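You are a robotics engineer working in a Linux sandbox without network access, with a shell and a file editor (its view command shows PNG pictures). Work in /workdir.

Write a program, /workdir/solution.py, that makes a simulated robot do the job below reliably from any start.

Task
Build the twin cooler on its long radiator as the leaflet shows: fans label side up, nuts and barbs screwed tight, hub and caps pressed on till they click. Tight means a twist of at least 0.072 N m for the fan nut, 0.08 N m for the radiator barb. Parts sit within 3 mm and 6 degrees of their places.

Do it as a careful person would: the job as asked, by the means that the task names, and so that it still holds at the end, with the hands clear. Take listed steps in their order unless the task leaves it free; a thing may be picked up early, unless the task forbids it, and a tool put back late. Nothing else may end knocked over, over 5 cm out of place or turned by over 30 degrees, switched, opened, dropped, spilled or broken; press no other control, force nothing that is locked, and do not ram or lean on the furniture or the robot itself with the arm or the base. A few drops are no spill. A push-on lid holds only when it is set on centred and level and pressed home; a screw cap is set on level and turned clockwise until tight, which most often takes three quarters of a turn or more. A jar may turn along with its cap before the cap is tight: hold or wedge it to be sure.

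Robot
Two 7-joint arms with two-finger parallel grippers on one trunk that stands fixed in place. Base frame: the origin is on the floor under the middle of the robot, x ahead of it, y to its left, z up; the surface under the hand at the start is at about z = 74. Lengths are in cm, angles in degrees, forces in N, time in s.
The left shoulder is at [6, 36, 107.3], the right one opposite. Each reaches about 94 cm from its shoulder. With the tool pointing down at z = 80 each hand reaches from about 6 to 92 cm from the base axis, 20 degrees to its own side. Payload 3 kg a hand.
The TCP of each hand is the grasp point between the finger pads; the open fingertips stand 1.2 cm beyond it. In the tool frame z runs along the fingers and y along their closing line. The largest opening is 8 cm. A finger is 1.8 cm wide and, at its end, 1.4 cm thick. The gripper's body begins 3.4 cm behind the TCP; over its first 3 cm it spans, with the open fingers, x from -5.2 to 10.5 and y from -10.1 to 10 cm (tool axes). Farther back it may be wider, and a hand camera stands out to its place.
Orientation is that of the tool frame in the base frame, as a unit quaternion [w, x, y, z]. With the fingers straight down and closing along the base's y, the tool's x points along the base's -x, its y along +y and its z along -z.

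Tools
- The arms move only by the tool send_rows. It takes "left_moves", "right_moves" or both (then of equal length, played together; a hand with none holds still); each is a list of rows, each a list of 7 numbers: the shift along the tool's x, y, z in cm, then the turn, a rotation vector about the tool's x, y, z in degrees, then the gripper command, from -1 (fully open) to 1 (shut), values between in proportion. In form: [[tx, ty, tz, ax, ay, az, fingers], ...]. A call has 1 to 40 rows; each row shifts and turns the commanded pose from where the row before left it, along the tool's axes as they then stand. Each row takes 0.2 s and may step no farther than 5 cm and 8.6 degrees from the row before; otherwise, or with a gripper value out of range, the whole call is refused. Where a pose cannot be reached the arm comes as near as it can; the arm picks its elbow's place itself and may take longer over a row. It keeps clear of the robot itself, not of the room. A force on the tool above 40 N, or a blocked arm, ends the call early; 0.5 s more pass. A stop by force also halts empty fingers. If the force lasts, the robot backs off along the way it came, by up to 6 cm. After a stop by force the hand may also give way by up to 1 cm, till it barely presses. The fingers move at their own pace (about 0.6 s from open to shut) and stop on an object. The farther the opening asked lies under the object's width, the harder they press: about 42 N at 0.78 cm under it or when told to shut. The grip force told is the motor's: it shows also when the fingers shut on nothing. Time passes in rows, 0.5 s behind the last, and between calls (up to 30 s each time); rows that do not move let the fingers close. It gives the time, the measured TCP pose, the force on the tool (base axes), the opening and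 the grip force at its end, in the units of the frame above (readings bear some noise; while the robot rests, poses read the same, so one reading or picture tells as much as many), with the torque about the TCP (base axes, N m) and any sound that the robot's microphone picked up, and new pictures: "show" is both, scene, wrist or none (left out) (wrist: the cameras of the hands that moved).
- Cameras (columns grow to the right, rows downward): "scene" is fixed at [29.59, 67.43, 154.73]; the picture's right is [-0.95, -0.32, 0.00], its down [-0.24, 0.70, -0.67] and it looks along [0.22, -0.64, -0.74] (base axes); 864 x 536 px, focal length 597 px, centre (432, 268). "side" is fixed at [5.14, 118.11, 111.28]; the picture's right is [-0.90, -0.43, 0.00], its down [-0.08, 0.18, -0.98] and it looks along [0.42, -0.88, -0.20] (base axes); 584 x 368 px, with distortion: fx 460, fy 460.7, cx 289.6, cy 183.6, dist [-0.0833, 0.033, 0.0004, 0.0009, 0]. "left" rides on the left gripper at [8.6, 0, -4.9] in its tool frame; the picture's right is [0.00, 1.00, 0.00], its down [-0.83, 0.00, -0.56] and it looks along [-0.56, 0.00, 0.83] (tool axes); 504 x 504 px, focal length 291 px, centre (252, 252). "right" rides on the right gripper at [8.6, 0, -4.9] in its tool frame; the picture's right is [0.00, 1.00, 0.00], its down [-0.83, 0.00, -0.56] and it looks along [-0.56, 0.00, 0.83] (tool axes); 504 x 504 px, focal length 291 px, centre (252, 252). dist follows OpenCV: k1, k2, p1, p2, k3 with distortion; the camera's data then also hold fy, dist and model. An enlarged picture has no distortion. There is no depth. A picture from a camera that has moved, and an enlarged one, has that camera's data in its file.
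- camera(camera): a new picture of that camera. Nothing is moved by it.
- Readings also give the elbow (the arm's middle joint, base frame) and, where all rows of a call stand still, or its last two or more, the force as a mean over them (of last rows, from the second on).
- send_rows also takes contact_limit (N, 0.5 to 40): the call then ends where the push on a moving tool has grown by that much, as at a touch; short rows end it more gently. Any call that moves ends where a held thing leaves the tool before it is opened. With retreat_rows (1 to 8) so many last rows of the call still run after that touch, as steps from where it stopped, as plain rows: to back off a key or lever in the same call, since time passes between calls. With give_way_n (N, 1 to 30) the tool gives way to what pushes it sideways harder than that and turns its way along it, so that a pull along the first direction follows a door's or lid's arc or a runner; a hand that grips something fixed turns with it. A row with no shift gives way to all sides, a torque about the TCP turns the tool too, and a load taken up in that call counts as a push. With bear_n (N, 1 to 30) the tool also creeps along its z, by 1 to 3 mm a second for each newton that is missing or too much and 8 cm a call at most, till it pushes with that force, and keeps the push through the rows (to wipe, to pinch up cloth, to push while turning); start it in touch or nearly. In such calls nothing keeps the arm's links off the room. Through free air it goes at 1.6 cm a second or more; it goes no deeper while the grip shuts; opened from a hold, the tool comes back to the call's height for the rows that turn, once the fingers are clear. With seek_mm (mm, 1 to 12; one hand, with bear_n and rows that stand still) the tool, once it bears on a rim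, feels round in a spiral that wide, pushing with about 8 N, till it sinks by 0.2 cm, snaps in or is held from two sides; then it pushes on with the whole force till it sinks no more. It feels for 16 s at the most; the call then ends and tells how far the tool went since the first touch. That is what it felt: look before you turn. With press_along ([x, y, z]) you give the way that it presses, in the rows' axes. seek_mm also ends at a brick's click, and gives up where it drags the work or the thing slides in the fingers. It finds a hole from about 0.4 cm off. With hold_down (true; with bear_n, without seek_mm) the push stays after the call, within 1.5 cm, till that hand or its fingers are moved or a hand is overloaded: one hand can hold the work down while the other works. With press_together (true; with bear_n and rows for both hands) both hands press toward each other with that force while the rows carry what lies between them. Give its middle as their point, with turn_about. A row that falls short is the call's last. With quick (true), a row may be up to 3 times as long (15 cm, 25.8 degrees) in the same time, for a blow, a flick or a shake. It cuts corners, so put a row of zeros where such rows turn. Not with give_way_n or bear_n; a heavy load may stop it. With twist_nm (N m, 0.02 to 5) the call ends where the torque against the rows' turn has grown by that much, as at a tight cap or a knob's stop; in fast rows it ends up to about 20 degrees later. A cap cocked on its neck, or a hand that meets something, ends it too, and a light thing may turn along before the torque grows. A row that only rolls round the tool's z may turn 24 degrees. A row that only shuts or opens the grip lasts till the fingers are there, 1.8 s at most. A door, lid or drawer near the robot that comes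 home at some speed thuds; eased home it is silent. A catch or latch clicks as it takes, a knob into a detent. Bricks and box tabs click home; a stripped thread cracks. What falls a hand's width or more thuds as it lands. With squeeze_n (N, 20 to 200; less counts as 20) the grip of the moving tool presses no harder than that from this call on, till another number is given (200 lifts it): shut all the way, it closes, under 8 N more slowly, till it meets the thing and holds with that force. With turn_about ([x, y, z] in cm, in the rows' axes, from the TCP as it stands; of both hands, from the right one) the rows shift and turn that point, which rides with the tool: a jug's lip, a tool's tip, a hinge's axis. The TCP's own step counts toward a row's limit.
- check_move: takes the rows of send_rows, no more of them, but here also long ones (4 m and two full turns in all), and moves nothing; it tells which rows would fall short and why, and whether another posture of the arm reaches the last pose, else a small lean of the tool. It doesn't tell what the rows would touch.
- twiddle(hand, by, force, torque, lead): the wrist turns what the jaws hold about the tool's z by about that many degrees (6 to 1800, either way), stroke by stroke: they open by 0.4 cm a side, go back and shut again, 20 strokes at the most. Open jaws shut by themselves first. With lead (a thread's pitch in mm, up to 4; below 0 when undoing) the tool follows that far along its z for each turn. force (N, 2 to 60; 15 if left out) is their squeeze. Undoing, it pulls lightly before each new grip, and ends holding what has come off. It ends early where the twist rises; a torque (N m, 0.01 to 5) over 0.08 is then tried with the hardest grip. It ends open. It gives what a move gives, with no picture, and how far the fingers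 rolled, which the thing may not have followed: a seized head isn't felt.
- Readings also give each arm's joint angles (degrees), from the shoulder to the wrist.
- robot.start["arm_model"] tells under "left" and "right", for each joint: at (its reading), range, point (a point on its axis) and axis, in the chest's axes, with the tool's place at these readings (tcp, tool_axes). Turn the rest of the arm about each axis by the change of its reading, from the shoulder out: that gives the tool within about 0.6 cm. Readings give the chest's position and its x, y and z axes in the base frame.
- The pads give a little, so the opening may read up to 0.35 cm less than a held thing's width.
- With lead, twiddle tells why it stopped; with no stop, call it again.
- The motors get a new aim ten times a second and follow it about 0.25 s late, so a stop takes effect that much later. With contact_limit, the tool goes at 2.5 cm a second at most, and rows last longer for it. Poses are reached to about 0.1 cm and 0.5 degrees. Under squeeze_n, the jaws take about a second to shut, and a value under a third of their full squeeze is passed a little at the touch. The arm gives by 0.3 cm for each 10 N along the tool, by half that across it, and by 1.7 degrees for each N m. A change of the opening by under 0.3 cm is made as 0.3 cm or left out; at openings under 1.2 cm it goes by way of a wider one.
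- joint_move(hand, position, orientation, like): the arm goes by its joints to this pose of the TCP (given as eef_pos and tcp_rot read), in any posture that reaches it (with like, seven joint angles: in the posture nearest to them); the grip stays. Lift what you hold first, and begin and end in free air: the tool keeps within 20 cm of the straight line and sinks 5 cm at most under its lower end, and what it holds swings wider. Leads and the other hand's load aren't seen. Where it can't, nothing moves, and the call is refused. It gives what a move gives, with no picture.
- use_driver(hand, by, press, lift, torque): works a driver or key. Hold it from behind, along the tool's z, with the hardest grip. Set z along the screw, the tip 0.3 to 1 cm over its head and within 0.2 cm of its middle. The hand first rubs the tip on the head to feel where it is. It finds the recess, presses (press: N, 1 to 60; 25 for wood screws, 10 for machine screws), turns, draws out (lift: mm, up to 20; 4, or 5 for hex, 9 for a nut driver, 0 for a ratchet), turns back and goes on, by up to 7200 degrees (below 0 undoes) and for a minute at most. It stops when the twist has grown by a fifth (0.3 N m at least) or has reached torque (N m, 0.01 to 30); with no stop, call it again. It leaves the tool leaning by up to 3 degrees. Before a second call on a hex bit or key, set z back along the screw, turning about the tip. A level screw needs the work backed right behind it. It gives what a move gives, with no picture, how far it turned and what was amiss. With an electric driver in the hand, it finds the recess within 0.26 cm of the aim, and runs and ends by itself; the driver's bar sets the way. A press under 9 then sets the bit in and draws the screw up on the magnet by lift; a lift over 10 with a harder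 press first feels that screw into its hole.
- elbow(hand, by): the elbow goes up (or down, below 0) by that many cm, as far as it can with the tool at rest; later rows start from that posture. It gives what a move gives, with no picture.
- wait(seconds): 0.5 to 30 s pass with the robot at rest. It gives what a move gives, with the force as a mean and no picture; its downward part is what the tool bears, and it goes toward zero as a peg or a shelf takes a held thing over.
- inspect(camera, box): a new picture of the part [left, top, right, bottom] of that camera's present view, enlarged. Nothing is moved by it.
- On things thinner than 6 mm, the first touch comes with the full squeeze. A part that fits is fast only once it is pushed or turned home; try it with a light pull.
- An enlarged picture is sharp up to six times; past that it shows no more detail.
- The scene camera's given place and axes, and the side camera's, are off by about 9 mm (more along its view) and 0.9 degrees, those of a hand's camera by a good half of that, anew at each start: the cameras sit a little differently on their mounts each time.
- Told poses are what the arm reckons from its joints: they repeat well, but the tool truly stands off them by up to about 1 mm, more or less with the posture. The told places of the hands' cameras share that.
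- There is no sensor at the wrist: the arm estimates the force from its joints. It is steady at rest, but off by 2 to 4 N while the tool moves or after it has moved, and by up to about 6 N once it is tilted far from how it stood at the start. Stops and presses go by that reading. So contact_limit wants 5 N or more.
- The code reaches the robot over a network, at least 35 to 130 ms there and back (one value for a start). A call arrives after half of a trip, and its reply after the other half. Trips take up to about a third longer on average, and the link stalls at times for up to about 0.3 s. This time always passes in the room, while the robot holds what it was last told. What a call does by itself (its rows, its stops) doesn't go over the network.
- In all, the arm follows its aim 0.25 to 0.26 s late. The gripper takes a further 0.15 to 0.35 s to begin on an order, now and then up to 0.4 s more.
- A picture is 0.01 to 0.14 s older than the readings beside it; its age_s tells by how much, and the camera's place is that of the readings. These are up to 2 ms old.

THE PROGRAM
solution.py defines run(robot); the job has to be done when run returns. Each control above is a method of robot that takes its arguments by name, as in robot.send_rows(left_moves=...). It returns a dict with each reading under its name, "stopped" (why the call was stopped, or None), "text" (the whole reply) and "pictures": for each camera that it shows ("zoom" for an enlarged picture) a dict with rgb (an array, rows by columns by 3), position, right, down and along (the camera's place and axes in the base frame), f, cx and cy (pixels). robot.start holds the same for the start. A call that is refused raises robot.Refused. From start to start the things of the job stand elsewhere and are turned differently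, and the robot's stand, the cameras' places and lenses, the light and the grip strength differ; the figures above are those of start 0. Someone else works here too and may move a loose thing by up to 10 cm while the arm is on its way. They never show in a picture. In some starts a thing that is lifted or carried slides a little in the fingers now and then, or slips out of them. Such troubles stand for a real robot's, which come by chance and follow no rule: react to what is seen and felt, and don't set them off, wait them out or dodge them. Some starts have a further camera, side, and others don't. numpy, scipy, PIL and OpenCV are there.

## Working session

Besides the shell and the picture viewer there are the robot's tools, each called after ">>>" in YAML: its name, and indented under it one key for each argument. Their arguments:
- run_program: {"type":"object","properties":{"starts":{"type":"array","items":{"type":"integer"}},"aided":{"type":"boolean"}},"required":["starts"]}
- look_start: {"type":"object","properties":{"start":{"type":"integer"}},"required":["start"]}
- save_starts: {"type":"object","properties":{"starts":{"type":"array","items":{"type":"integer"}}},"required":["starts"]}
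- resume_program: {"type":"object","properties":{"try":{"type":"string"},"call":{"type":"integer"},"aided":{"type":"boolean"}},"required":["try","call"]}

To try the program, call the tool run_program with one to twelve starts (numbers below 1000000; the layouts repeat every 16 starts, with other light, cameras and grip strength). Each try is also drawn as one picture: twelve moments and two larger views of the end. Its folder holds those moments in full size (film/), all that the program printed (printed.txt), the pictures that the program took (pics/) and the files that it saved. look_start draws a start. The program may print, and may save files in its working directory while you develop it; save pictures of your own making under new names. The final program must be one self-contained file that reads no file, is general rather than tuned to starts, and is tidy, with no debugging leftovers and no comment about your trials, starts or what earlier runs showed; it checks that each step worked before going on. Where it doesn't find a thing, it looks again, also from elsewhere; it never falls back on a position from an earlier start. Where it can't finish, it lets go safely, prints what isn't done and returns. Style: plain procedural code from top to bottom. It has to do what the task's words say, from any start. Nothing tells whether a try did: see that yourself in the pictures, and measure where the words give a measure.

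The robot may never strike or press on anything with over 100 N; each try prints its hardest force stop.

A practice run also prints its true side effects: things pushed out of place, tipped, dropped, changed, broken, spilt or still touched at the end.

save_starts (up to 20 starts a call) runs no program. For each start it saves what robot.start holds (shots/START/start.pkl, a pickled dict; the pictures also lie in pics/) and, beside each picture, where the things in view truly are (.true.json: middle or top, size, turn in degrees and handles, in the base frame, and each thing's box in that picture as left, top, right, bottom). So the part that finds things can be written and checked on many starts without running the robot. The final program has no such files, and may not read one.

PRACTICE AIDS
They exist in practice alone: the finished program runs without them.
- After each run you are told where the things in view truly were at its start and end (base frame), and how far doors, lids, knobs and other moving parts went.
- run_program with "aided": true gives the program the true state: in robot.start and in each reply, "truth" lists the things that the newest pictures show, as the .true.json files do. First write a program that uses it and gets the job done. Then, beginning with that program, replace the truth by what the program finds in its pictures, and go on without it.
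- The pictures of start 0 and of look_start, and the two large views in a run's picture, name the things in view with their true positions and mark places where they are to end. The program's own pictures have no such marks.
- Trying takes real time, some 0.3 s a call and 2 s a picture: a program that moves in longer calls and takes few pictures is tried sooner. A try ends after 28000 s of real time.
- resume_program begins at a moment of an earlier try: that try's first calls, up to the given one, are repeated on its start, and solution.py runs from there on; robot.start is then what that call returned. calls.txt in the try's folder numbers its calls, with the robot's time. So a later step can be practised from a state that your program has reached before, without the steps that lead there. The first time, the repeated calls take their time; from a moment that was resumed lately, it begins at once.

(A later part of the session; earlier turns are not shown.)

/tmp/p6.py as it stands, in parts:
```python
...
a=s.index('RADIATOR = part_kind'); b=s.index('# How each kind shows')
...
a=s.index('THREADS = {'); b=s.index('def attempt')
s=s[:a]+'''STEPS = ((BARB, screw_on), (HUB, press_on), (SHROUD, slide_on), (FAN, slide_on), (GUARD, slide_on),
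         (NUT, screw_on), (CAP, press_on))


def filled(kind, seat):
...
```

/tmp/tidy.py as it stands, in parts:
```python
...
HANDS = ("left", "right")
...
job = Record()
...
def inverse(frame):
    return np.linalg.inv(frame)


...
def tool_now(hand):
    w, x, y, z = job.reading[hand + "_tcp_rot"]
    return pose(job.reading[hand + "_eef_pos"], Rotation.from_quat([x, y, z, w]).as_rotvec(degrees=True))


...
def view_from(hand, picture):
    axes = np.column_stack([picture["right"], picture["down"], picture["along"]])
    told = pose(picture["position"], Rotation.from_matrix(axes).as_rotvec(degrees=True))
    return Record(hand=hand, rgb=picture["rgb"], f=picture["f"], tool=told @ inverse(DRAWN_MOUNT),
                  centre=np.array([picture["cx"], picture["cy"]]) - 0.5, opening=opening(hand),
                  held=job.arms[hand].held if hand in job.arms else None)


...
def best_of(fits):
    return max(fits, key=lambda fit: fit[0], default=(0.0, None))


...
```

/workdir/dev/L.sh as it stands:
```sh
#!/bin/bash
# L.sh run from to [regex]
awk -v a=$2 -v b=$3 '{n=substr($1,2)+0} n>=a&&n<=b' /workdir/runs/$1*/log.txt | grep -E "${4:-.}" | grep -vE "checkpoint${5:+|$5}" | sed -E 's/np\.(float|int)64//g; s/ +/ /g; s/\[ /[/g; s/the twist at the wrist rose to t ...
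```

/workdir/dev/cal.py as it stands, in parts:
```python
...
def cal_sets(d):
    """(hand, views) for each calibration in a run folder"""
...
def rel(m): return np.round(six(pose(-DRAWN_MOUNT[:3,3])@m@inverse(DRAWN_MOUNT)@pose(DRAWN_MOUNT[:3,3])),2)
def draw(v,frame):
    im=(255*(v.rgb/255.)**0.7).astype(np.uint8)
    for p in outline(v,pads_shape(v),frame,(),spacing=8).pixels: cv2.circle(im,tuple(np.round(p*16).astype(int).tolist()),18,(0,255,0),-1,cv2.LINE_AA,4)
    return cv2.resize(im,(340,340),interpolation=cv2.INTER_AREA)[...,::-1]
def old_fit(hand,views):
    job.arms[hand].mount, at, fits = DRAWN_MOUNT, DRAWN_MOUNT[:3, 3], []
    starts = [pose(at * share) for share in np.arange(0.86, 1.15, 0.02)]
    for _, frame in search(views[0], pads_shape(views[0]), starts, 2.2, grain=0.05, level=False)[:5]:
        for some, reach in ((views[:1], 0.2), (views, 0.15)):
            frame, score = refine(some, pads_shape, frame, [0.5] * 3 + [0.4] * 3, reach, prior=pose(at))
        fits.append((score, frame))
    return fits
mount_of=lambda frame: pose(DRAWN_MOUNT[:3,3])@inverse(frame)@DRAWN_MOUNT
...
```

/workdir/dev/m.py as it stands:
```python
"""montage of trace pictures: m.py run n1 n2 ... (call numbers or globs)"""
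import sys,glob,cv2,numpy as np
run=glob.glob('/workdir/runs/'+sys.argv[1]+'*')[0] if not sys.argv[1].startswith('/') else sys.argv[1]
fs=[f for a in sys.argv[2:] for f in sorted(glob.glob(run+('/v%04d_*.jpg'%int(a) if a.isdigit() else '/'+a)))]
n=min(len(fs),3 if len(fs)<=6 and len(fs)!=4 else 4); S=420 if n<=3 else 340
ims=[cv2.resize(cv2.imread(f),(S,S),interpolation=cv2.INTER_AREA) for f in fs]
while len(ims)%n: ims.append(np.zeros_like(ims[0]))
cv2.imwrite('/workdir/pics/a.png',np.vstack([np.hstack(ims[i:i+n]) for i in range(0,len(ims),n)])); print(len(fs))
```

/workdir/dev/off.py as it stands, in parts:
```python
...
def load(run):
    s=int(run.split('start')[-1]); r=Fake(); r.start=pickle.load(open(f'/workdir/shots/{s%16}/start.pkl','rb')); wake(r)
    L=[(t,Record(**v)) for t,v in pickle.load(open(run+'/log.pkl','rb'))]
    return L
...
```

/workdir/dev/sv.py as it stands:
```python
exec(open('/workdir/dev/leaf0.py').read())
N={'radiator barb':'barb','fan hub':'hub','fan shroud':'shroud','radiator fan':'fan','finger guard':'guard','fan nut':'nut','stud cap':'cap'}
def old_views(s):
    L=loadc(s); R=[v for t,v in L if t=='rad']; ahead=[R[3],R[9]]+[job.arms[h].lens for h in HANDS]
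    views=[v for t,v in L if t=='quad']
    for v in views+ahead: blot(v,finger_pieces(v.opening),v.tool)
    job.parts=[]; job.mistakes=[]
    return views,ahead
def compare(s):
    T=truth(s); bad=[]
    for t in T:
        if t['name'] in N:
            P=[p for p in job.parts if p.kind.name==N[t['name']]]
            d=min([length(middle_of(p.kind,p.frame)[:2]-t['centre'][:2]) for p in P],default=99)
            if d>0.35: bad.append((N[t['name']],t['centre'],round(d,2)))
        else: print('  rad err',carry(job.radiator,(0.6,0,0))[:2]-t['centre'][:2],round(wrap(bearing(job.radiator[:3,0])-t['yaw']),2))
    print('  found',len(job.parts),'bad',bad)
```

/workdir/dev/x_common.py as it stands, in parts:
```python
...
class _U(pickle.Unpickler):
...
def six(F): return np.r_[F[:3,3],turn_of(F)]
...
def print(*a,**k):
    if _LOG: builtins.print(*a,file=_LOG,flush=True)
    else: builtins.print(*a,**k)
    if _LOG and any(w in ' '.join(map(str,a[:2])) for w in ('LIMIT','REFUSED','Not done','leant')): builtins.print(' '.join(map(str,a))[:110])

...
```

View /workdir/pics/a.png

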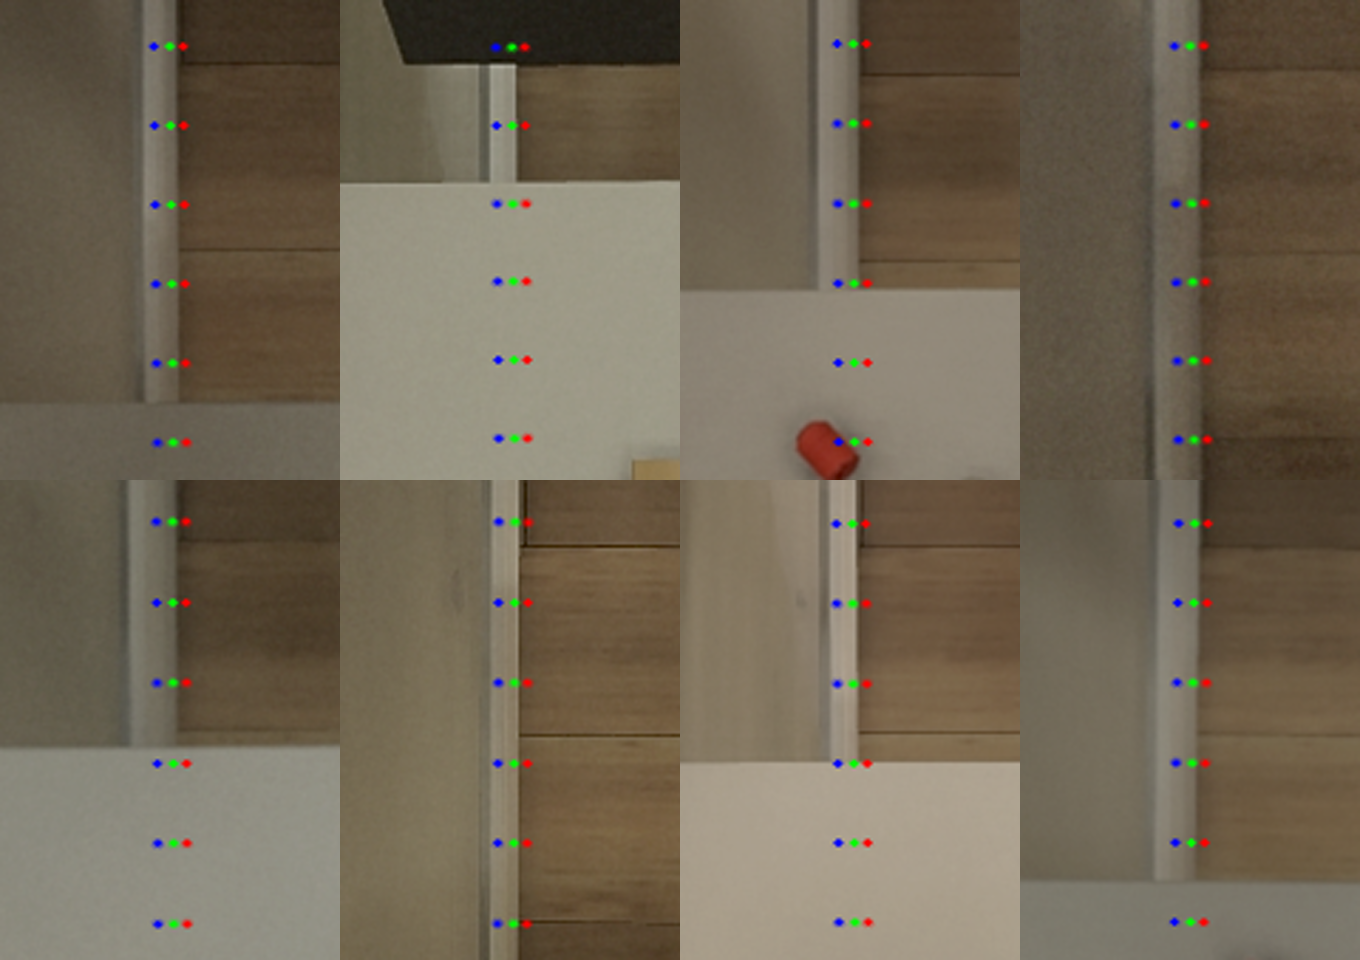

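```bash
cd /workdir; W=210 dev/L.sh 030_start174 1 2400 . "cand|ends|twiddle|ELBOW" | awk '!s[$0]++' | sed -n '28,125p'
```

```text
[174] hover shift [41.87 -55.86 75.51 72.23 30. 0. ] 0.59 [0.02 -0.00 0.01 0.32 -0.07 4.52]
[177] shut 2.78 2.85 [-0.02 -0.00 0.01]
[179] grip barb 0.70 [0.04 -0.02 -0.08 -0.43 0.84 -0.43] 90.62
[187] grip barb 0.64 [-0.01 0.00 0.01 -0.43 -0.46 -0.40] 90.57
[188] set [42.14 -46.21 75.55 -60. 29.75 -0.41] False [-0.7, -1.7, 0.4] 90.60
[200] study barb 0.45 0.18 [43.37 -45.33 75.01] 89.95
[200] plan barb [('right', 0)] right ('right', 'turn', (1), (5.76))
[205] hover turn [41.87 -46.18 75.85 -150.47 47. 0. ] 0.48 [-0.03 0.00 0.01 0.03 0.05 10.76]
[208] shut 1.82 2.0 [-0.00 0.02 0.01 ]
[210] grip barb 0.64 [-0.00 0.00 -0. 0.16 0.85 0.11] 90.87
[217] grip barb 0.56 [-0.07 -0.00 0.04 -0.30 0.63 0.22 ] 13.06
[218] set [72.14 -38.80 76.00 100. -31. -0.00] False [-0.7, -1.7, 0.3] 13.11
[233] study barb 0.46 0.13 [72.07 -38.28 74.03] 0.08
[233] plan barb [('right', 0)] right ('right', 'fit', 0, (-0.92))
[238] hover fit [72.07 -38.28 75.78 167.12 -0.03 -0.07] 0.54 [-0.00 0.00 -0.01 -0.00 0.05 -0.20]
[241] shut 1.85 2.0 [-0.01 0.00 0.02 ]
[243] grip barb 0.75 [0.03 -0.00 0.00 0.12 -0.67 0.02] 0.78
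[246] posture off [-8.28 6.10 2.3 -9.81 -1.10 3.80 -36.53] [9.98 23.39 -0. 120.91 -1.19 35.39 -93.66]
[246] NOT ARRIVED right [6.76 -3.34 0.35 0.05 -0.25 -31.07] [0.2, 1.7, 0.8] ['time: 424.9', 'heard: thud', 'stopped (right hand): the held thing left the tool; the commanded pose is now the measured one']
[246] SETBACK the barb slipped out
[254] near barb [68.22 -31.74 74. ] [((0.29), [69.4, -45.0, 75.0], 90), ((0.26), [69.2, -29.8, 75.0], 90), ((0.17), [69.2, -29.8, 75.0], 90)]
[263] study barb 0.19 0.05 [71.65 -44.41 74.64 ] 91.18
[263] SETBACK the barb is not where it was
[272] near barb [68.22 -31.74 74. ] [((0.27), [69.2, -29.8, 75.0], 90), ((0.21), [69.2, -29.8, 75.0], 90), ((0.18), [70.3, -44.2, 74.5], 86)]
[280] study barb 0.52 0.2 [68.84 -31.24 75.02] 90.00
[280] plan barb [('right', 0)] right ('right', 'shift', (2), (8.17))
[285] hover shift [69.17 -29.86 75.34 -13.22 0. 0. ] 0.69 [0.02 -0.01 0.02 0.00 -0.12 2.41]
[288] shut 2.78 2.85 [-0.06 -0.00 -0.01]
[290] grip barb 0.73 [-0.00 0.00 0.08 -0.64 0.43 -1.39] 89.22
[297] grip barb 0.69 [0.00 0.00 -0.03 -0.04 1.80 0.10] 89.82
[298] set [74.10 -39.99 75.36 180. 0.08 -0.76] False [-2.2, 0.1, 0.3] 90.06
[311] study barb 0.49 0.15 [74.25 -38.48 74.98] 90.00
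[311] plan barb [('right', 0)] right ('right', 'turn', (1), (3.65))
[315] hover turn [74.24 -40.12 75.51 89.95 -31. 0. ] 0.42 [0.00 0.00 0.04 0.27 -0.00 3.12]
[318] shut 1.85 2.0 [0.01 -0.01 0.01]
[320] grip barb 0.38 [0.08 0.01 -0.02 -0.80 0.04 -1.23] 89.98
[326] grip barb 0.63 [-0.01 0.01 0.01 -0.06 -1.21 -0.78] 13.47
[327] set [72.08 -38.52 75.79 -80. 47. -1.19] False [-0.4, -0.5, 0.3] 13.16
[343] study barb 0.48 0.13 [72.07 -38.31 73.96 ] 0.07
[343] plan barb [('right', 0)] right ('right', 'fit', 0, (-0.92))
[349] hover fit [72.07 -38.30 75.71 167.68 0.00 0.07] 0.55 [0.01 -0.00 0.03 0.01 -0.00 0.62]
[352] shut 1.87 2.0 [-0.00 -0.00 -0.03]
[354] grip barb 0.74 [-0.01 0.00 -0.03 0.27 -0.63 -0.10] 0.66
[358] grip barb 0.74 [-0. -0.00 -0. 0.04 -0.11 -0.13] 0.54
[363] radiator 5 0.52 0.62 [-0.02 0.00 0.00 -0.15 -0.17 -0.17] 74.02
[363] way right [63.26 -26.06 78.97 103.62 0.45 0.12] 130 0.38
[365] grip barb 0.75 [0.00 0.00 -0.00 0.03 -0.12 -0.17] 0.14
[370] radiator 5 0.54 0.56 [-0. -0.06 -0.01 -0.57 -0.05 0.18] 74.01
[372] set on barb 0.39 False [-0.2, -0.9, 0.0]
[406] study hub 0.40 0.05 [79.60 18.71 74.74] 90.02
[406] plan hub [('right', 0), ('left', 0)] left ('left', 'shift', (2), (7.56))
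[412] hover shift [80.59 18.84 75.32 -82.58 0. 0. ] 0.26 [0.30 0.03 0.11 0.16 -8.39 -0.62]
[412] SETBACK the hub is not where it was
[422] near hub [80.59 18.84 74. ] [((0.45), [80.6, 18.7, 74.7], 90), ((0.44), [80.6, 18.7, 74.7], 90), ((0.44), [80.6, 18.7, 74.7], 90)]
[431] study hub 0.41 0.05 [79.62 18.69 74.8 ] 89.99
[431] plan hub [('right', 0), ('left', 0)] left ('left', 'shift', (2), (7.95))
[437] hover shift [80.60 18.92 75.46 -82.80 -15. 0. ] 0.72 [0.30 -0.38 0.00 -0.09 0.03 0.21]
[440] shut 1.92 2.0 [0.11 -0.04 0.27]
[442] grip hub 0.81 [-0.01 0.00 0.04 -0.46 -0.33 -0.17] 89.62
[447] grip hub 0.82 [0.00 0. -0. 0.11 0.04 0.09 ] 90.06
[448] set [69.94 29.76 75.48 -100. -14.66 -0.25] False [-0.8, -0.6, 2.3] 89.99
[460] study hub 0.42 0.05 [69.02 29.97 74.56] 86.79
[460] plan hub [('right', 0), ('left', 0)] left ('left', 'turn', (1), (4.0))
[465] hover turn [70.98 29.65 75.55 -188.99 -25. -1.18] 0.45 [-0.17 0.06 0.04 -0.54 3.27 -1.08]
[468] shut 4.32 4.4 [-0.00 0.00 0.06]
[470] grip hub 0.86 [-0.37 0.00 0.41 0.02 -0.18 0.42] 90.25
[476] grip hub 0.91 [-0.02 0.00 0.04 0.04 -0.47 0.07] 18.83
[477] set [69.89 29.42 76.60 -100. 47. 0.29] False [1.4, 1.7, 2.1] 18.40
[489] study hub 0.41 0.06 [70.01 29.71 73.88] 2.02
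[489] plan hub [('right', 0), ('left', 0)] left ('left', 'fit', 0, (-0.81))
[494] hover fit [70.03 29.77 75.58 -11.40 0.16 -2.01] 0.58 [0.05 -0.10 -0.13 -0.11 -1.90 0.15 ]
[497] shut 1.56 1.6 [-0.01 0.00 -0.02]
[499] grip hub 0.86 [-0.08 0.01 0.15 1.17 0.17 0.16] 1.29
[501] NOT ARRIVED left [0.01 0.01 0.00 -0.03 0.09 0.07] [-0.6, -0.6, 1.5] ['time: 926.9', "left joints allow a turn about the tool's z of: [230.0, -160.0]", 'stopped in row 2 (left hand): the held thing left th
[501] SETBACK the hub slipped out
[509] near hub [69.99 29.80 74. ] [((0.69), [70.1, 32.2, 74.7], 90), ((0.69), [70.1, 32.2, 74.7], 90), ((0.69), [70.1, 32.2, 74.7], 90)]
[517] study hub 0.42 0.05 [70.26 31.24 74.72] 90.04
[517] plan hub [('right', 0), ('left', 0)] left ('left', 'turn', (1), (3.75))
[521] hover turn [70.09 33.30 75.51 -85.22 -31. -0.03] 0.61 [0.09 -0.00 -0.13 -0.11 -3.83 0.20]
[524] shut 4.32 4.4 [0.04 -0.00 0.06]
[526] grip hub 0.84 [-0.15 -0.01 0.30 -0.77 -3.88 -0.53] 90.09
[532] grip hub 0.9 [-0.17 0.01 0.12 0.40 4.37 0.33] 7.7
[533] set [70.10 33.46 76.36 -80. 47. -0.95] False [-1.4, 0.3, -1.8] 7.98
[545] study hub 0.42 0.07 [70.04 33.90 73.90] 2.06
[545] plan hub [('right', 0), ('left', 0)] left ('left', 'fit', 0, (-0.74))
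[550] hover fit [70.03 33.96 75.60 -170.45 0.02 2.06] 0.47 [-0.01 0.24 -0.09 -0.24 -0.17 0.77]
[553] shut 1.51 1.6 [0.01 -0.03 0.04]
[555] grip hub 0.87 [-0.09 -0.00 0.19 -0.49 0.04 0.60] 2.40
[559] grip hub 0.85 [0.01 0.00 0.19 0.17 -0.66 0.04] 1.54
[564] radiator 5 0.50 0.67 [0.05 -0.18 -0.42 0.69 0.07 0.04] 73.59
[564] way left [65.60 1.92 78.55 -190.42 -0.79 -0.26] 10 0.0
[566] grip hub 0.87 [0.00 0.00 -0.01 0.13 0.16 0. ] 0.19
[571] radiator 5 0.49 0.67 [0.01 0.00 0.01 0.04 -0.00 -0.15] 73.60
[573] set on hub 1.08 False [-0.2, -1.3, 1.4]
[574] sought 0.50 [-0.30 0.09 0.50 0.72 0.17 0.43] ['the left tool went since the first touch: [-0.35, 0.1, -0.5]']
[576] grip hub 0.87 [-0.00 0.00 -0.00 0.06 -0.04 -0.10] 0.63
[580] radiator 4 0.39 0.59 [0.13 -0.12 0.04 -0.05 -0.00 0.60] 73.65
[583] radiator 4 0.55 0.70 [-0.19 -0.17 0.03 0.01 -0.13 0.66] 73.64
```

```bash
cd /workdir; W=170 dev/L.sh 030_start174 584 2400 . "cand|ends|twiddle|ELBOW|grip |shut|hover" | awk '!s[$0]++' | head -120; python3 dev/m.py 030_start174 489 494 564 571 412 437
```

```text
[585] set on hub 1.16 False [0.2, -1.7, 3.2]
[592] radiator 5 0.48 0.67 [0.00 -0.05 -0.05 -0.12 0.20 0.04] 73.58
[594] set on hub 1.21 False [0.6, -1.2, 1.7]
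[601] radiator 5 0.49 0.67 [-0.00 -0.03 -0.00 0.05 -0.04 0.17] 73.58
[603] set on hub 1.12 False [0.4, 0.6, 2.6]
[603] SETBACK the hub did not go on
[609] set [69.85 29.99 75.70 -180. 0.01 0.00] False [1.3, 0.2, 2.8] 0.02
[621] study hub 0.39 0.06 [69.91 29.88 73.89] 2.09
[621] SETBACK the hub is not where it was
[629] near hub [70.04 30.03 74. ] [((0.37), [70.0, 29.9, 74.9], 0), ((0.37), [70.0, 29.9, 74.9], 0), ((0.31), [70.0, 29.9, 74.9], 0)]
[637] study hub 0.39 0.06 [70.08 29.96 73.91] 0.09
[637] SETBACK the hub is not where it was
[645] near hub [70.04 30.03 74. ] [((0.18), [70.0, 29.9, 74.9], 0), ((0.18), [70.0, 29.9, 74.9], 0), ((0.18), [70.0, 29.9, 74.9], 0)]
[679] refind [0.52 0.52 0.52 0.52 0.38 0.52] [-0.07 0.22 0.37 -0.06 0.03 0.47]
[688] study hub 0.38 0.06 [70.06 29.93 73.94 ] 0.03
[688] SETBACK the hub is not where it was
[696] near hub [70.03 29.93 74. ] [((0.31), [68.9, 29.9, 74.9], 180), ((0.1), [70.0, 29.9, 74.9], 0), ((0.1), [70.0, 29.9, 74.9], 0)]
[704] study hub 0.37 0.07 [70.02 29.92 73.93] 0.09
[704] SETBACK the hub is not where it was
[712] near hub [70.03 29.93 74. ] [((0.1), [70.0, 29.9, 74.9], 0), ((0.1), [70.0, 29.9, 74.9], 0), ((0.09), [70.0, 29.9, 74.9], 0)]
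[745] refind [0.56 0.56 0.56 0.56 0.39 0.56] [0.01 -0.04 0.02 -0.00 -0.00 -0.02]
[754] study hub 0.38 0.05 [70.07 29.92 73.92] 0.00
[754] SETBACK the hub is not where it was
[762] near hub [70.03 29.93 74. ] [((0.13), [68.6, 29.9, 75.0], 0), ((0.05), [70.0, 29.9, 74.9], 0), ((0.05), [70.0, 29.9, 74.9], 0)]
[795] refind [0.54 0.54 0.53 0.53 0.54 0.53] [-0.02 0.01 -0.00 0.00 0.00 0.02]
[804] study hub 0.41 0.06 [70.08 29.93 73.89] 0.59
[804] plan hub [('left', 0), ('right', 0)] left ('left', 'fit', 0, (-0.83))
[823] radiator 5 0.50 0.67 [0.10 -0.26 -0.36 0.1 -0.01 0.07] 73.59
[823] way left [64.79 2.31 78.44 -189.03 -0.66 -1.40] 10 0.01
[829] radiator 4 0.49 0.65 [-0.01 -0.03 0.04 0.01 -0.18 -0.21] 73.64
[831] set on hub 1.08 False [-0.1, 0.7, 2.4]
[832] NOT ARRIVED left [-0.07 -0.11 0.57 0.24 0.20 -0.23] [-0.6, 0.5, 2.1] ['time: 1388.7', "left joints allow a turn about the tool's z of: [80.0, -310.0]", 'the left to
[832] sought 0.51 [0.02 0.11 0.51 0.32 0.33 0.04] ['the left tool went since the first touch: [-0.08, 0.12, -0.52]', 'stopped in row 1 (left hand): it sank and bears agai
[838] radiator 4 0.50 0.66 [0.01 -0.11 0.00 -0.00 0.00 0.42] 73.64
[840] set on hub 1.05 False [1.0, -0.1, 2.2]
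[841] NOT ARRIVED left [-0.06 0.01 0.66 -0. -0. -0. ] [0.1, -0.1, 3.8] ['time: 1395.9', "left joints allow a turn about the tool's z of: [80.0, -310.0]", 'the left tool w
[841] sought 0.39 [0.01 -0.02 0.39 -0.05 0.27 -0.10] ['the left tool went since the first touch: [-0.09, 0.0, -0.6]', 'heard: snap', 'stopped in row 1 (left hand): it san
[841] pressed True 0.39 [0.1, -0.1, 3.8]
[847] study shroud 0.66 0.14 [44.95 -4.13 73.47] 0.09
[847] plan shroud [('left', -1), ('left', 1), ('right', 1), ('right', -1)] left ('left', 'fit', 0, (-0.6))
[871] radiator 5 0.52 0.54 [-0.01 -0.09 0.01 0.01 0.11 0.57] 73.66
[871] way left [62.08 -10.73 78.11 -188.92 2.62 0.34] 0 0.01
[881] radiator 5 0.49 0.56 [-0.03 -0.06 -0.06 -0.24 0.12 -0.04] 73.59
[883] set on shroud 4.68 False [-0.7, -0.3, 2.8]
[893] radiator 5 0.48 0.61 [0.02 0.00 -0.05 -0.03 -0.11 0.05] 73.54
[895] set on shroud 4.03 False [0.9, 0.2, -0.3]
[905] radiator 5 0.49 0.59 [-0.04 0.01 -0.00 0.09 0.03 -0.05] 73.53
[907] set on shroud 4.21 False [2.0, -1.1, 2.2]
[917] radiator 5 0.53 0.53 [0.02 0.06 0.12 0.20 -0.11 0.02] 73.65
[919] set on shroud 4.22 False [1.0, -1.6, 2.7]
[919] SETBACK the shroud did not go on
[928] set [75.48 31.29 76.52 -140. 6.91 -2.07] False [-0.4, 1.6, 1.0] 0.36
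[934] study shroud 0.61 0.13 [71.60 35.63 73.50] 0.11
[934] plan shroud [('left', 1), ('left', -1), ('right', 1), ('right', -1)] left ('left', 'fit', 0, (-1.0))
[958] radiator 5 0.53 0.56 [-0.00 -0.04 0. -0.02 0.15 0.00] 73.65
[958] way left [62.00 -10.68 78.02 -188.33 1.45 -0.04] 0 0.01
[968] radiator 5 0.54 0.66 [0.02 -0.00 -0.04 -0.16 0.01 0.01] 73.61
[970] set on shroud 3.86 False [0.9, 0.5, 2.7]
[980] radiator 5 0.49 0.55 [-0.03 -0.05 -0.07 -0.01 0.00 -0.09] 73.54
[982] set on shroud 2.51 False [0.3, -0.5, 1.1]
[992] radiator 5 0.45 0.54 [0.00 0.03 -0.01 -0.08 -0.07 0.09] 73.52
[994] set on shroud 2.01 False [1.2, 2.0, 2.6]
[1004] radiator 5 0.47 0.52 [0.03 -0.01 0.01 0.00 0.02 0.00] 73.53
[1006] set on shroud 1.87 False [0.4, 0.7, 4.1]
[1006] SETBACK the shroud did not go on
[1015] set [47.66 -9.59 78.71 -180. 4.61 2.75] False [0.7, -1.2, 2.6] 0.94
[1021] study shroud 0.34 0.12 [47.79 -4.11 73.99] 0.00
[1021] SETBACK the shroud is not where it was
[1028] near shroud [48.01 -3.98 74. ] [((0.36), [47.7, -4.0, 74.3], 0), ((0.22), [46.0, 10.6, 73.6], 5), ((0.2), [58.2, -8.7, 80.5], 47)]
[1032] study shroud 0.33 0.11 [47.76 -4.09 73.95] 0.04
[1032] SETBACK the shroud is not where it was
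[1039] near shroud [48.01 -3.98 74. ] [((0.19), [47.7, -4.0, 74.3], 0), ((0.17), [58.6, -8.7, 80.4], 47), ((0.09), [46.8, 8.6, 75.8], 19)]
[1072] refind [0.55 0.55 0.39 0.55 0.39 0.55] [-0.13 0.32 0.43 0.12 0.02 -0.12]
[1074] REFUSED left [50.95 -5.40 85.46 -28.62 34. 0. ] [40.43 47.35 0. 77.49 6.57 88.59 9.66] [-29.1 -61.3 -0.5 159. -0.4 82.3 0.7]
[1077] study shroud 0.62 0.14 [47.64 -3.94 73.48 ] 0.22
[1077] plan shroud [('left', 1), ('left', -1), ('right', 1), ('right', -1)] left ('left', 'fit', 0, (-0.6))
[1101] radiator 5 0.51 0.60 [0.11 0.15 -0.34 -0.24 -0.04 -0.00] 73.62
[1101] way left [62.67 -10.67 78.56 -8.40 -0.12 0.06] 10 0.00
[1111] radiator 5 0.49 0.63 [-0.01 -0.00 0.01 -0.00 -0.04 -0.05] 73.64
[1113] set on shroud 4.50 False [-0.2, 1.0, 2.0]
[1123] radiator 5 0.50 0.62 [0.04 -0.01 0.00 -0.01 -0.03 -0.00] 73.64
[1125] set on shroud 4.39 False [0.7, 0.5, 0.5]
[1135] radiator 5 0.45 0.59 [0.01 0.16 0.01 0.14 -0.00 -0.25] 73.66
[1137] set on shroud 0.21 False [-0.4, -0.1, 2.4]
[1142] radiator 3 0.43 0.62 [0.02 0.06 -0.02 -0.03 0.05 0.03 ] 73.63
[1144] radiator 3 0.43 0.62 [0.01 0.06 -0.05 -0.05 0.05 0.04] 73.60
[1145] fitted shroud 0.76 0.06 -0.02 0.12
[1149] study shroud 0.66 0.13 [42.01 -19.97 73.47] 0.03
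[1149] plan shroud [('right', 1), ('right', -1), ('left', 1)] left ('left', 'fit', 0, (1.6))
[1173] radiator 5 0.29 0.45 [-0.15 -0.22 -0.06 0.32 0.21 0.15] 73.54
[1177] radiator 5 0.34 0.24 [-0.24 -0.62 0.54 0.30 0.05 0.14] 74.15
[1180] refind [0.45 0.45 0.45 0.31 0.31 0.45] [-0.08 -0.16 0.37 0.17 0.06 -0.11]
[1191] radiator 5 0.33 0.49 [0.21 -0.07 -0.40 0.33 -0.31 -0.12] 73.57
[1195] radiator 5 0.44 0.56 [0.33 -0.06 -0.43 0.08 -0.16 0.16] 73.55
[1195] way left [56.05 -16.19 78.67 -98.75 0.88 0.47] 0 1.10
[1205] radiator 5 0.43 0.52 [-0.02 -0.01 0.01 -0.06 0.08 -0.03] 73.56
[1209] radiator 5 0.43 0.53 [-0.02 -0.00 0.00 -0.05 0.04 -0.03] 73.55
[1211] set on shroud 4.63 False [2.1, 0.4, 2.3]
[1221] radiator 5 0.45 0.56 [-0. -0.03 0.07 -0.17 0.29 0.02] 73.62
[1223] set on shroud 4.60 False [1.8, 0.6, 1.8]
[1233] radiator 5 0.45 0.56 [0.05 0.01 -0.01 -0.03 -0.02 0.05] 73.61
[1235] set on shroud 4.57 False [-1.0, 1.2, 2.6]
[1245] radiator 5 0.46 0.55 [0.00 0.01 0.00 0.00 0.02 0.01 ] 73.61
[1247] set on shroud 4.60 False [-0.5, 1.0, 0.7]
[1247] SETBACK the shroud did not go on
[1256] set [44.08 -6.51 75.78 -160. 0.25 -0.13] False [0.3, -1.3, 2.2] 0.26
[1262] study shroud 0.63 0.13 [45.99 -11.92 73.48] 0.03
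[1262] plan shroud [('right', 1), ('right', -1), ('left', 1)] left ('left', 'fit', 0, (-0.42))
[1286] radiator 5 0.5 0.60 [0.1 -0.00 -0.05 0.02 -0.26 -0.02] 73.56
[1286] way left [55.95 -16.61 78.05 -98.45 1.03 -0.06 ] 0 1.16
[1296] radiator 5 0.42 0.53 [-0.03 0.03 -0.01 0.26 0.00 -0.03] 73.55
[1300] radiator 5 0.42 0.51 [-0.03 0.03 -0.00 0.25 -0.00 -0.03] 73.55
[1302] set on shroud 4.58 False [1.8, 1.1, 3.5]
[1312] radiator 5 0.42 0.52 [0.01 -0.02 0.01 -0.07 -0.01 0.05] 73.56
[1316] radiator 5 0.42 0.52 [0.01 -0.02 0.02 -0.06 0.01 0.05] 73.57
[1318] set on shroud 4.66 False [0.4, -0.8, 3.3]
[1328] radiator 5 0.44 0.54 [-0.03 0.02 0.04 -0.05 0.27 -0.01] 73.61
[1332] radiator 5 0.46 0.54 [-0.02 0.04 0.03 0.04 0.23 -0.02] 73.61
[1334] set on shroud 4.53 False [-0.3, 0.2, 1.6]
[1344] radiator 5 0.45 0.55 [0.00 -0.03 0.01 -0.17 0.07 0.08] 73.63
7
```

View /workdir/pics/a.png

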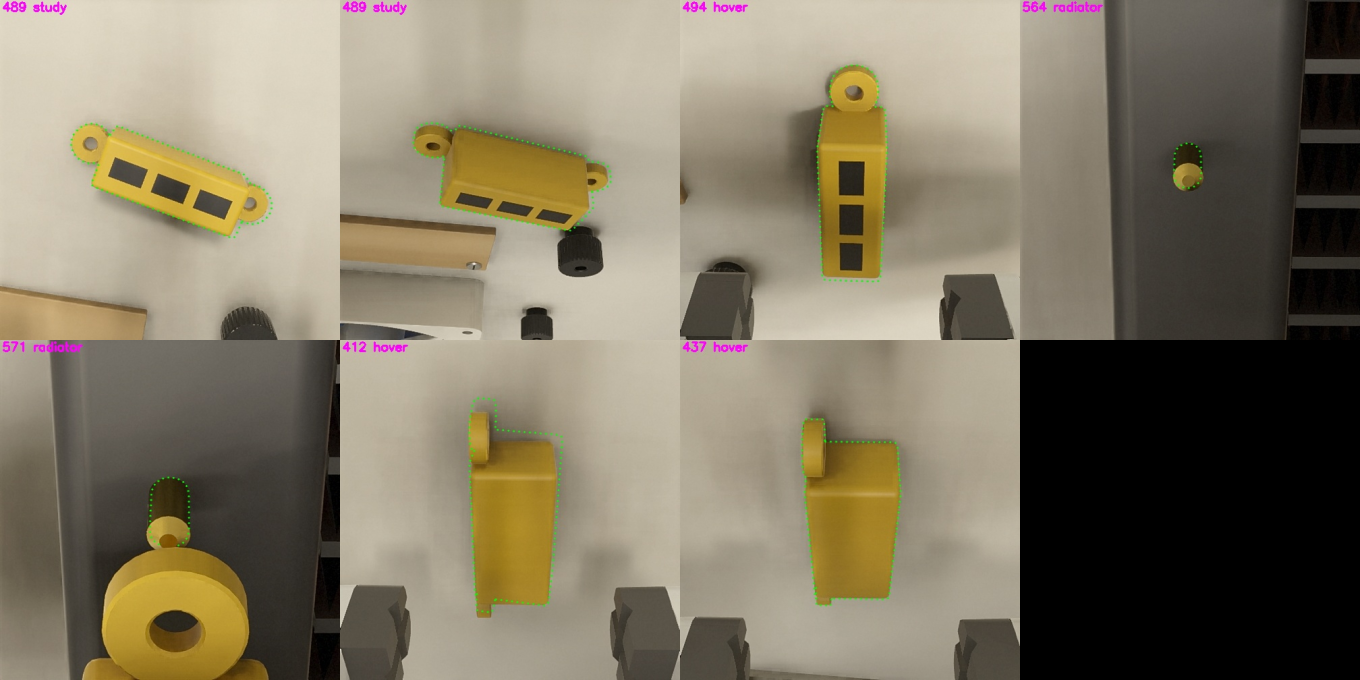

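```bash
cd /workdir; for s in 160 161 162 165 166 167 168 169 170 172 173 174; do for h in left right; do python3 -c "
import json;j=json.load(open('runs/030_start$s/pics/000_$h.json'));print($s,'$h',{k:v for k,v in j.items() if k not in ('position','right','down','along')},end=' | ')"; done; echo; done; cat > dev/t_cal2.py <<'E'
exec(open('/workdir/dev/cal.py').read())
rows=[]
for hand,V in cal_sets('/workdir/runs/030_start174'):
    fits=old_fit(hand,V); print(hand,[(round(s,2),rel(mount_of(f)).tolist()) for s,f in fits][:5])
    rows.append(np.hstack([draw(v,best_of(fits)[1]) for v in V]))
cv2.imwrite('/workdir/pics/a.png',np.vstack(rows))
E
python3 dev/t_cal2.py
```

```text
160 left {'f': 291.1, 'cx': 252.0, 'cy': 252.0, 'age_s': 0.098} | 160 right {'f': 291.1, 'cx': 252.0, 'cy': 252.0, 'age_s': 0.094} | 
161 left {'f': 291.1, 'cx': 252.0, 'cy': 252.0, 'age_s': 0.092} | 161 right {'f': 291.1, 'cx': 252.0, 'cy': 252.0, 'age_s': 0.11} | 
162 left {'f': 291.1, 'cx': 252.0, 'cy': 252.0, 'age_s': 0.027} | 162 right {'f': 291.1, 'cx': 252.0, 'cy': 252.0, 'age_s': 0.051} | 
165 left {'f': 291.1, 'cx': 252.0, 'cy': 252.0, 'age_s': 0.046} | 165 right {'f': 291.1, 'cx': 252.0, 'cy': 252.0, 'age_s': 0.02} | 
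166 left {'f': 291.1, 'cx': 252.0, 'cy': 252.0, 'age_s': 0.142} | 166 right {'f': 291.1, 'cx': 252.0, 'cy': 252.0, 'age_s': 0.135} | 
167 left {'f': 291.1, 'cx': 252.0, 'cy': 252.0, 'age_s': 0.028} | 167 right {'f': 291.1, 'cx': 252.0, 'cy': 252.0, 'age_s': 0.052} | 
168 left {'f': 291.1, 'cx': 252.0, 'cy': 252.0, 'age_s': 0.126} | 168 right {'f': 291.1, 'cx': 252.0, 'cy': 252.0, 'age_s': 0.114} | 
169 left {'f': 291.1, 'cx': 252.0, 'cy': 252.0, 'age_s': 0.029} | 169 right {'f': 291.1, 'cx': 252.0, 'cy': 252.0, 'age_s': 0.04} | 
170 left {'f': 291.1, 'cx': 252.0, 'cy': 252.0, 'age_s': 0.041} | 170 right {'f': 291.1, 'cx': 252.0, 'cy': 252.0, 'age_s': 0.044} | 
172 left {'f': 291.1, 'cx': 252.0, 'cy': 252.0, 'age_s': 0.052} | 172 right {'f': 291.1, 'cx': 252.0, 'cy': 252.0, 'age_s': 0.026} | 
173 left {'f': 291.1, 'cx': 252.0, 'cy': 252.0, 'age_s': 0.037} | 173 right {'f': 291.1, 'cx': 252.0, 'cy': 252.0, 'age_s': 0.052} | 
174 left {'f': 291.1, 'cx': 252.0, 'cy': 252.0, 'age_s': 0.051} | 174 right {'f': 291.1, 'cx': 252.0, 'cy': 252.0, 'age_s': 0.051} | 
left [(0.91, [0.18, 0.01, -1.37, 0.45, -0.1, -0.03]), (0.91, [0.18, 0.01, -1.37, 0.45, -0.1, -0.03]), (0.41, [0.07, -0.92, -0.59, -1.12, -3.34, -2.93]), (0.39, [-0.1, -0.14, -0.96, 1.03, -0.97, 0.05]), (0.47, [-0.41, 0.57, -1.33, 2.99, 1.91, 2.72])]
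right [(0.77, [-0.21, 0.18, 0.09, 0.47, -0.17, -0.36]), (0.77, [-0.21, 0.18, 0.09, 0.47, -0.17, -0.36]), (0.78, [-0.21, 0.18, 0.09, 0.47, -0.17, -0.36]), (0.29, [0.32, 0.37, -0.31, -0.45, -0.01, -0.85]), (0.29, [0.6, 0.52, -0.44, -0.37, -0.11, -1.03])]
```

View /workdir/pics/a.png

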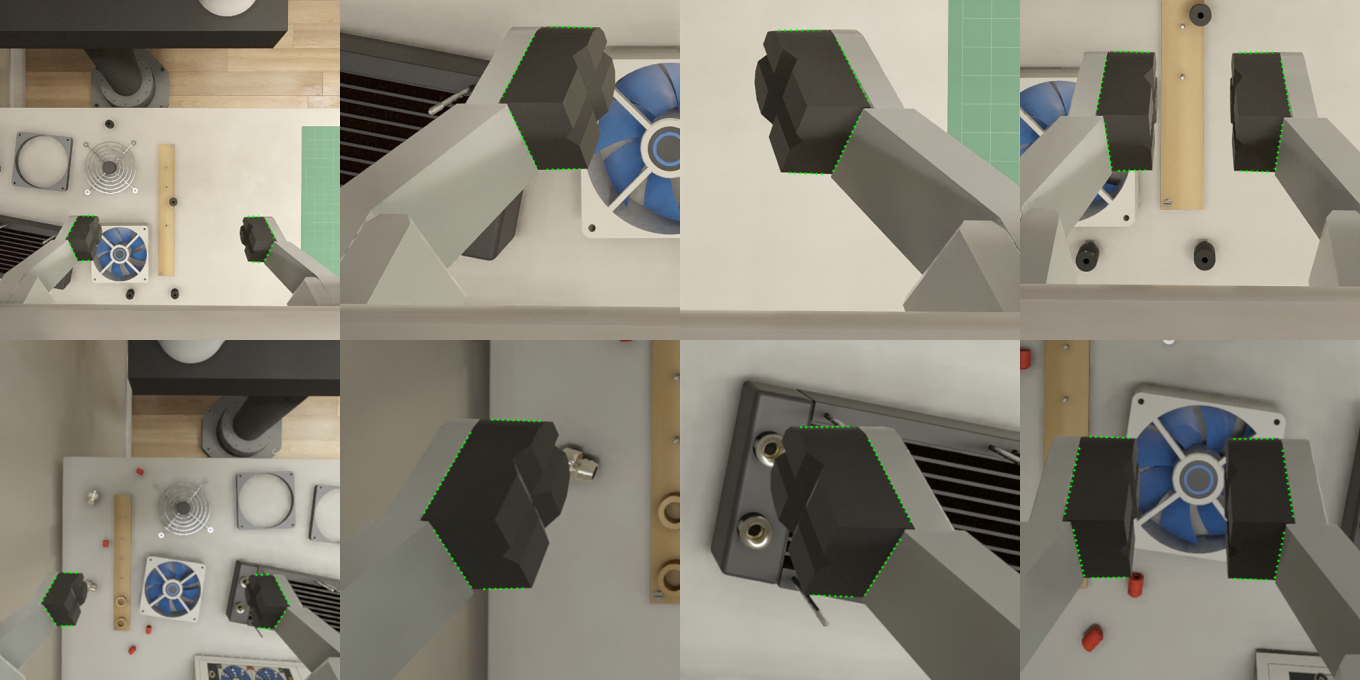

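```bash
cd /workdir; cat > dev/t_told.py <<'E'
exec(open('/workdir/dev/rm.py').read())
for d in sorted(glob.glob('/workdir/runs/02[47]*')+glob.glob('/workdir/runs/030*')):
    try: n,J=_U(open(d+'/state_0000.pkl','rb')).load()
    except Exception as e: print(d,e); continue
    vars(job).update(J); out=[]
    for h in HANDS:
        v=view_from(h,job.reading['pictures'][h]); out.append(six(inverse(tool_now(h))@v.tool).round(2))
    if np.abs(out).max()>0.12 or '174' in d: print(d[-12:],*[o.tolist() for o in out])
E
python3 dev/t_told.py; for d in runs/027* runs/030*; do echo -n "$d "; awk '/ way (left|right)/{h=$3; z[h]=z[h] " " substr(l,1,5)} / radiator [0-9] /{l=$NF} END{print "L" z["left"] " R" substr(z["right"],1,40)}' $d/log.txt | cut -c1-150; done
```

```text
024_start131 [0.02, -0.07, 0.05, 0.16, -0.03, 0.03] [0.02, 0.04, -0.02, 0.12, -0.04, 0.06]
024_start135 [0.03, 0.03, 0.03, -0.07, -0.03, 0.17] [-0.02, -0.05, -0.03, -0.14, 0.03, 0.13]
024_start140 [0.04, 0.04, 0.05, -0.14, -0.03, 0.07] [-0.02, -0.02, -0.05, -0.13, -0.05, 0.04]
027_start144 [0.07, -0.03, 0.0, 0.14, -0.11, 0.02] [-0.02, 0.04, -0.0, 0.09, -0.07, 0.06]
027_start149 [0.01, 0.01, 0.02, -0.09, 0.07, -0.11] [0.08, -0.01, 0.01, -0.13, 0.04, -0.07]
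027_start151 [0.03, -0.05, 0.02, 0.04, -0.09, 0.08] [-0.01, 0.02, -0.04, -0.01, -0.04, 0.15]
027_start152 [-0.0, 0.06, 0.01, 0.03, -0.15, -0.1] [-0.04, -0.06, -0.06, 0.02, -0.13, -0.06]
030_start160 [-0.02, -0.03, 0.02, -0.04, -0.13, 0.09] [0.05, 0.04, -0.04, -0.07, -0.07, 0.04]
030_start172 [-0.01, -0.02, 0.03, -0.14, -0.05, 0.01] [0.05, 0.07, -0.01, -0.12, -0.08, 0.01]
030_start174 [-0.23, -0.02, 0.37, -0.01, 0.01, -0.1] [0.02, 0.05, -0.02, -0.03, 0.02, 0.02]
runs/027_start144 L 73.85 73.97 73.91 73.93 73.93 74.01 R 74.03 74.01 73.96 74.04 74.04 73.98 73.
runs/027_start146 L 73.99 74.07 73.96 73.99 73.95 74.00 74.12 73.99 R 74.03 73.98 73.95 74.03 73.97 73.99 74.
runs/027_start147 L 73.92 73.93 73.87 73.9 73.90 73.89 73.93 73.91 73.86 R 74.02 74.04 73.94 74.02 73.96 73.98 73.
runs/027_start148 L 73.96 73.94 73.92 73.88 73.91 73.92 73.94 R 73.99 73.97 74.01 74.06 73.99 74.00 74.
runs/027_start149 L 73.90 73.86 73.94 73.89 R 74.05 74.00 74.01 74.03 74.04 74.02 74.
runs/027_start150 L R 74.08
runs/027_start151 L 73.96 74.01 73.98 73.96 74.01 R 74.06 73.98 73.89 74.06 73.95 74.01 74.
runs/027_start152 L R
runs/027_start154 L 73.90 73.85 73.93 73.86 73.90 R 73.98 73.96 73.93 73.98 73.89 73.95 73.
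runs/027_start155 L 73.93 73.99 73.91 73.89 73.92 73.99 R 74.03 74.01 74.00 74.09 74.01 73.97 74.
runs/027_start158 L 73.91 73.92 73.92 73.96 73.94 73.93 R 73.95 73.98 74.03 73.92 73.94 73.92 73.
runs/027_start159 L 73.95 73.84 73.92 73.90 73.90 73.92 73.95 73.93 R 73.99 73.94 73.92 73.97 73.94 73.98 73.
runs/030_start160 L 73.90 73.95 R 74.01 74.02 74.03 74.00 74.11
runs/030_start161 L R
runs/030_start162 L 73.96 73.94 73.96 R 74.05 74.02 74.02 74.04
runs/030_start165 L 73.91 74.05 73.93 73.95 74.10 R 73.99 73.96 73.92 73.95 74.03 73.97 74.
runs/030_start166 L 74.00 73.95 73.96 73.97 74.02 73.99 73.95 73.94 74.07 73.97 R 73.97 74.00 74.00 73.98 73.99 74.06 74.
runs/030_start167 L 73.95 73.91 73.95 73.93 73.96 R 74.00 74.03 74.01 74.09 74.04 74.00 74.
runs/030_start168 L 74.04 74.05 73.99 74.01 R 73.94 73.99 73.96 73.95 73.99 73.91 73.
runs/030_start169 L 73.91 73.89 73.91 73.91 73.92 73.90 73.88 R 74.07 74.06 74.07 73.97 74.06 74.09 74.
runs/030_start170 L 73.93 73.98 74.03 73.96 73.98 73.98 73.92 R 73.95 74.00 73.93 73.99 73.94 73.98 73.
runs/030_start172 L 73.95 73.90 R 73.99 73.95 73.95 73.9 74.01 73.94 73.9
runs/030_start173 L 73.93 73.90 73.90 73.94 74.01 74.04 R 73.99 73.95 73.94 74.03 73.96 73.95 74.
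runs/030_start174 L 73.59 73.59 73.66 73.65 73.62 73.55 73.56 R 73.99 74.02
```

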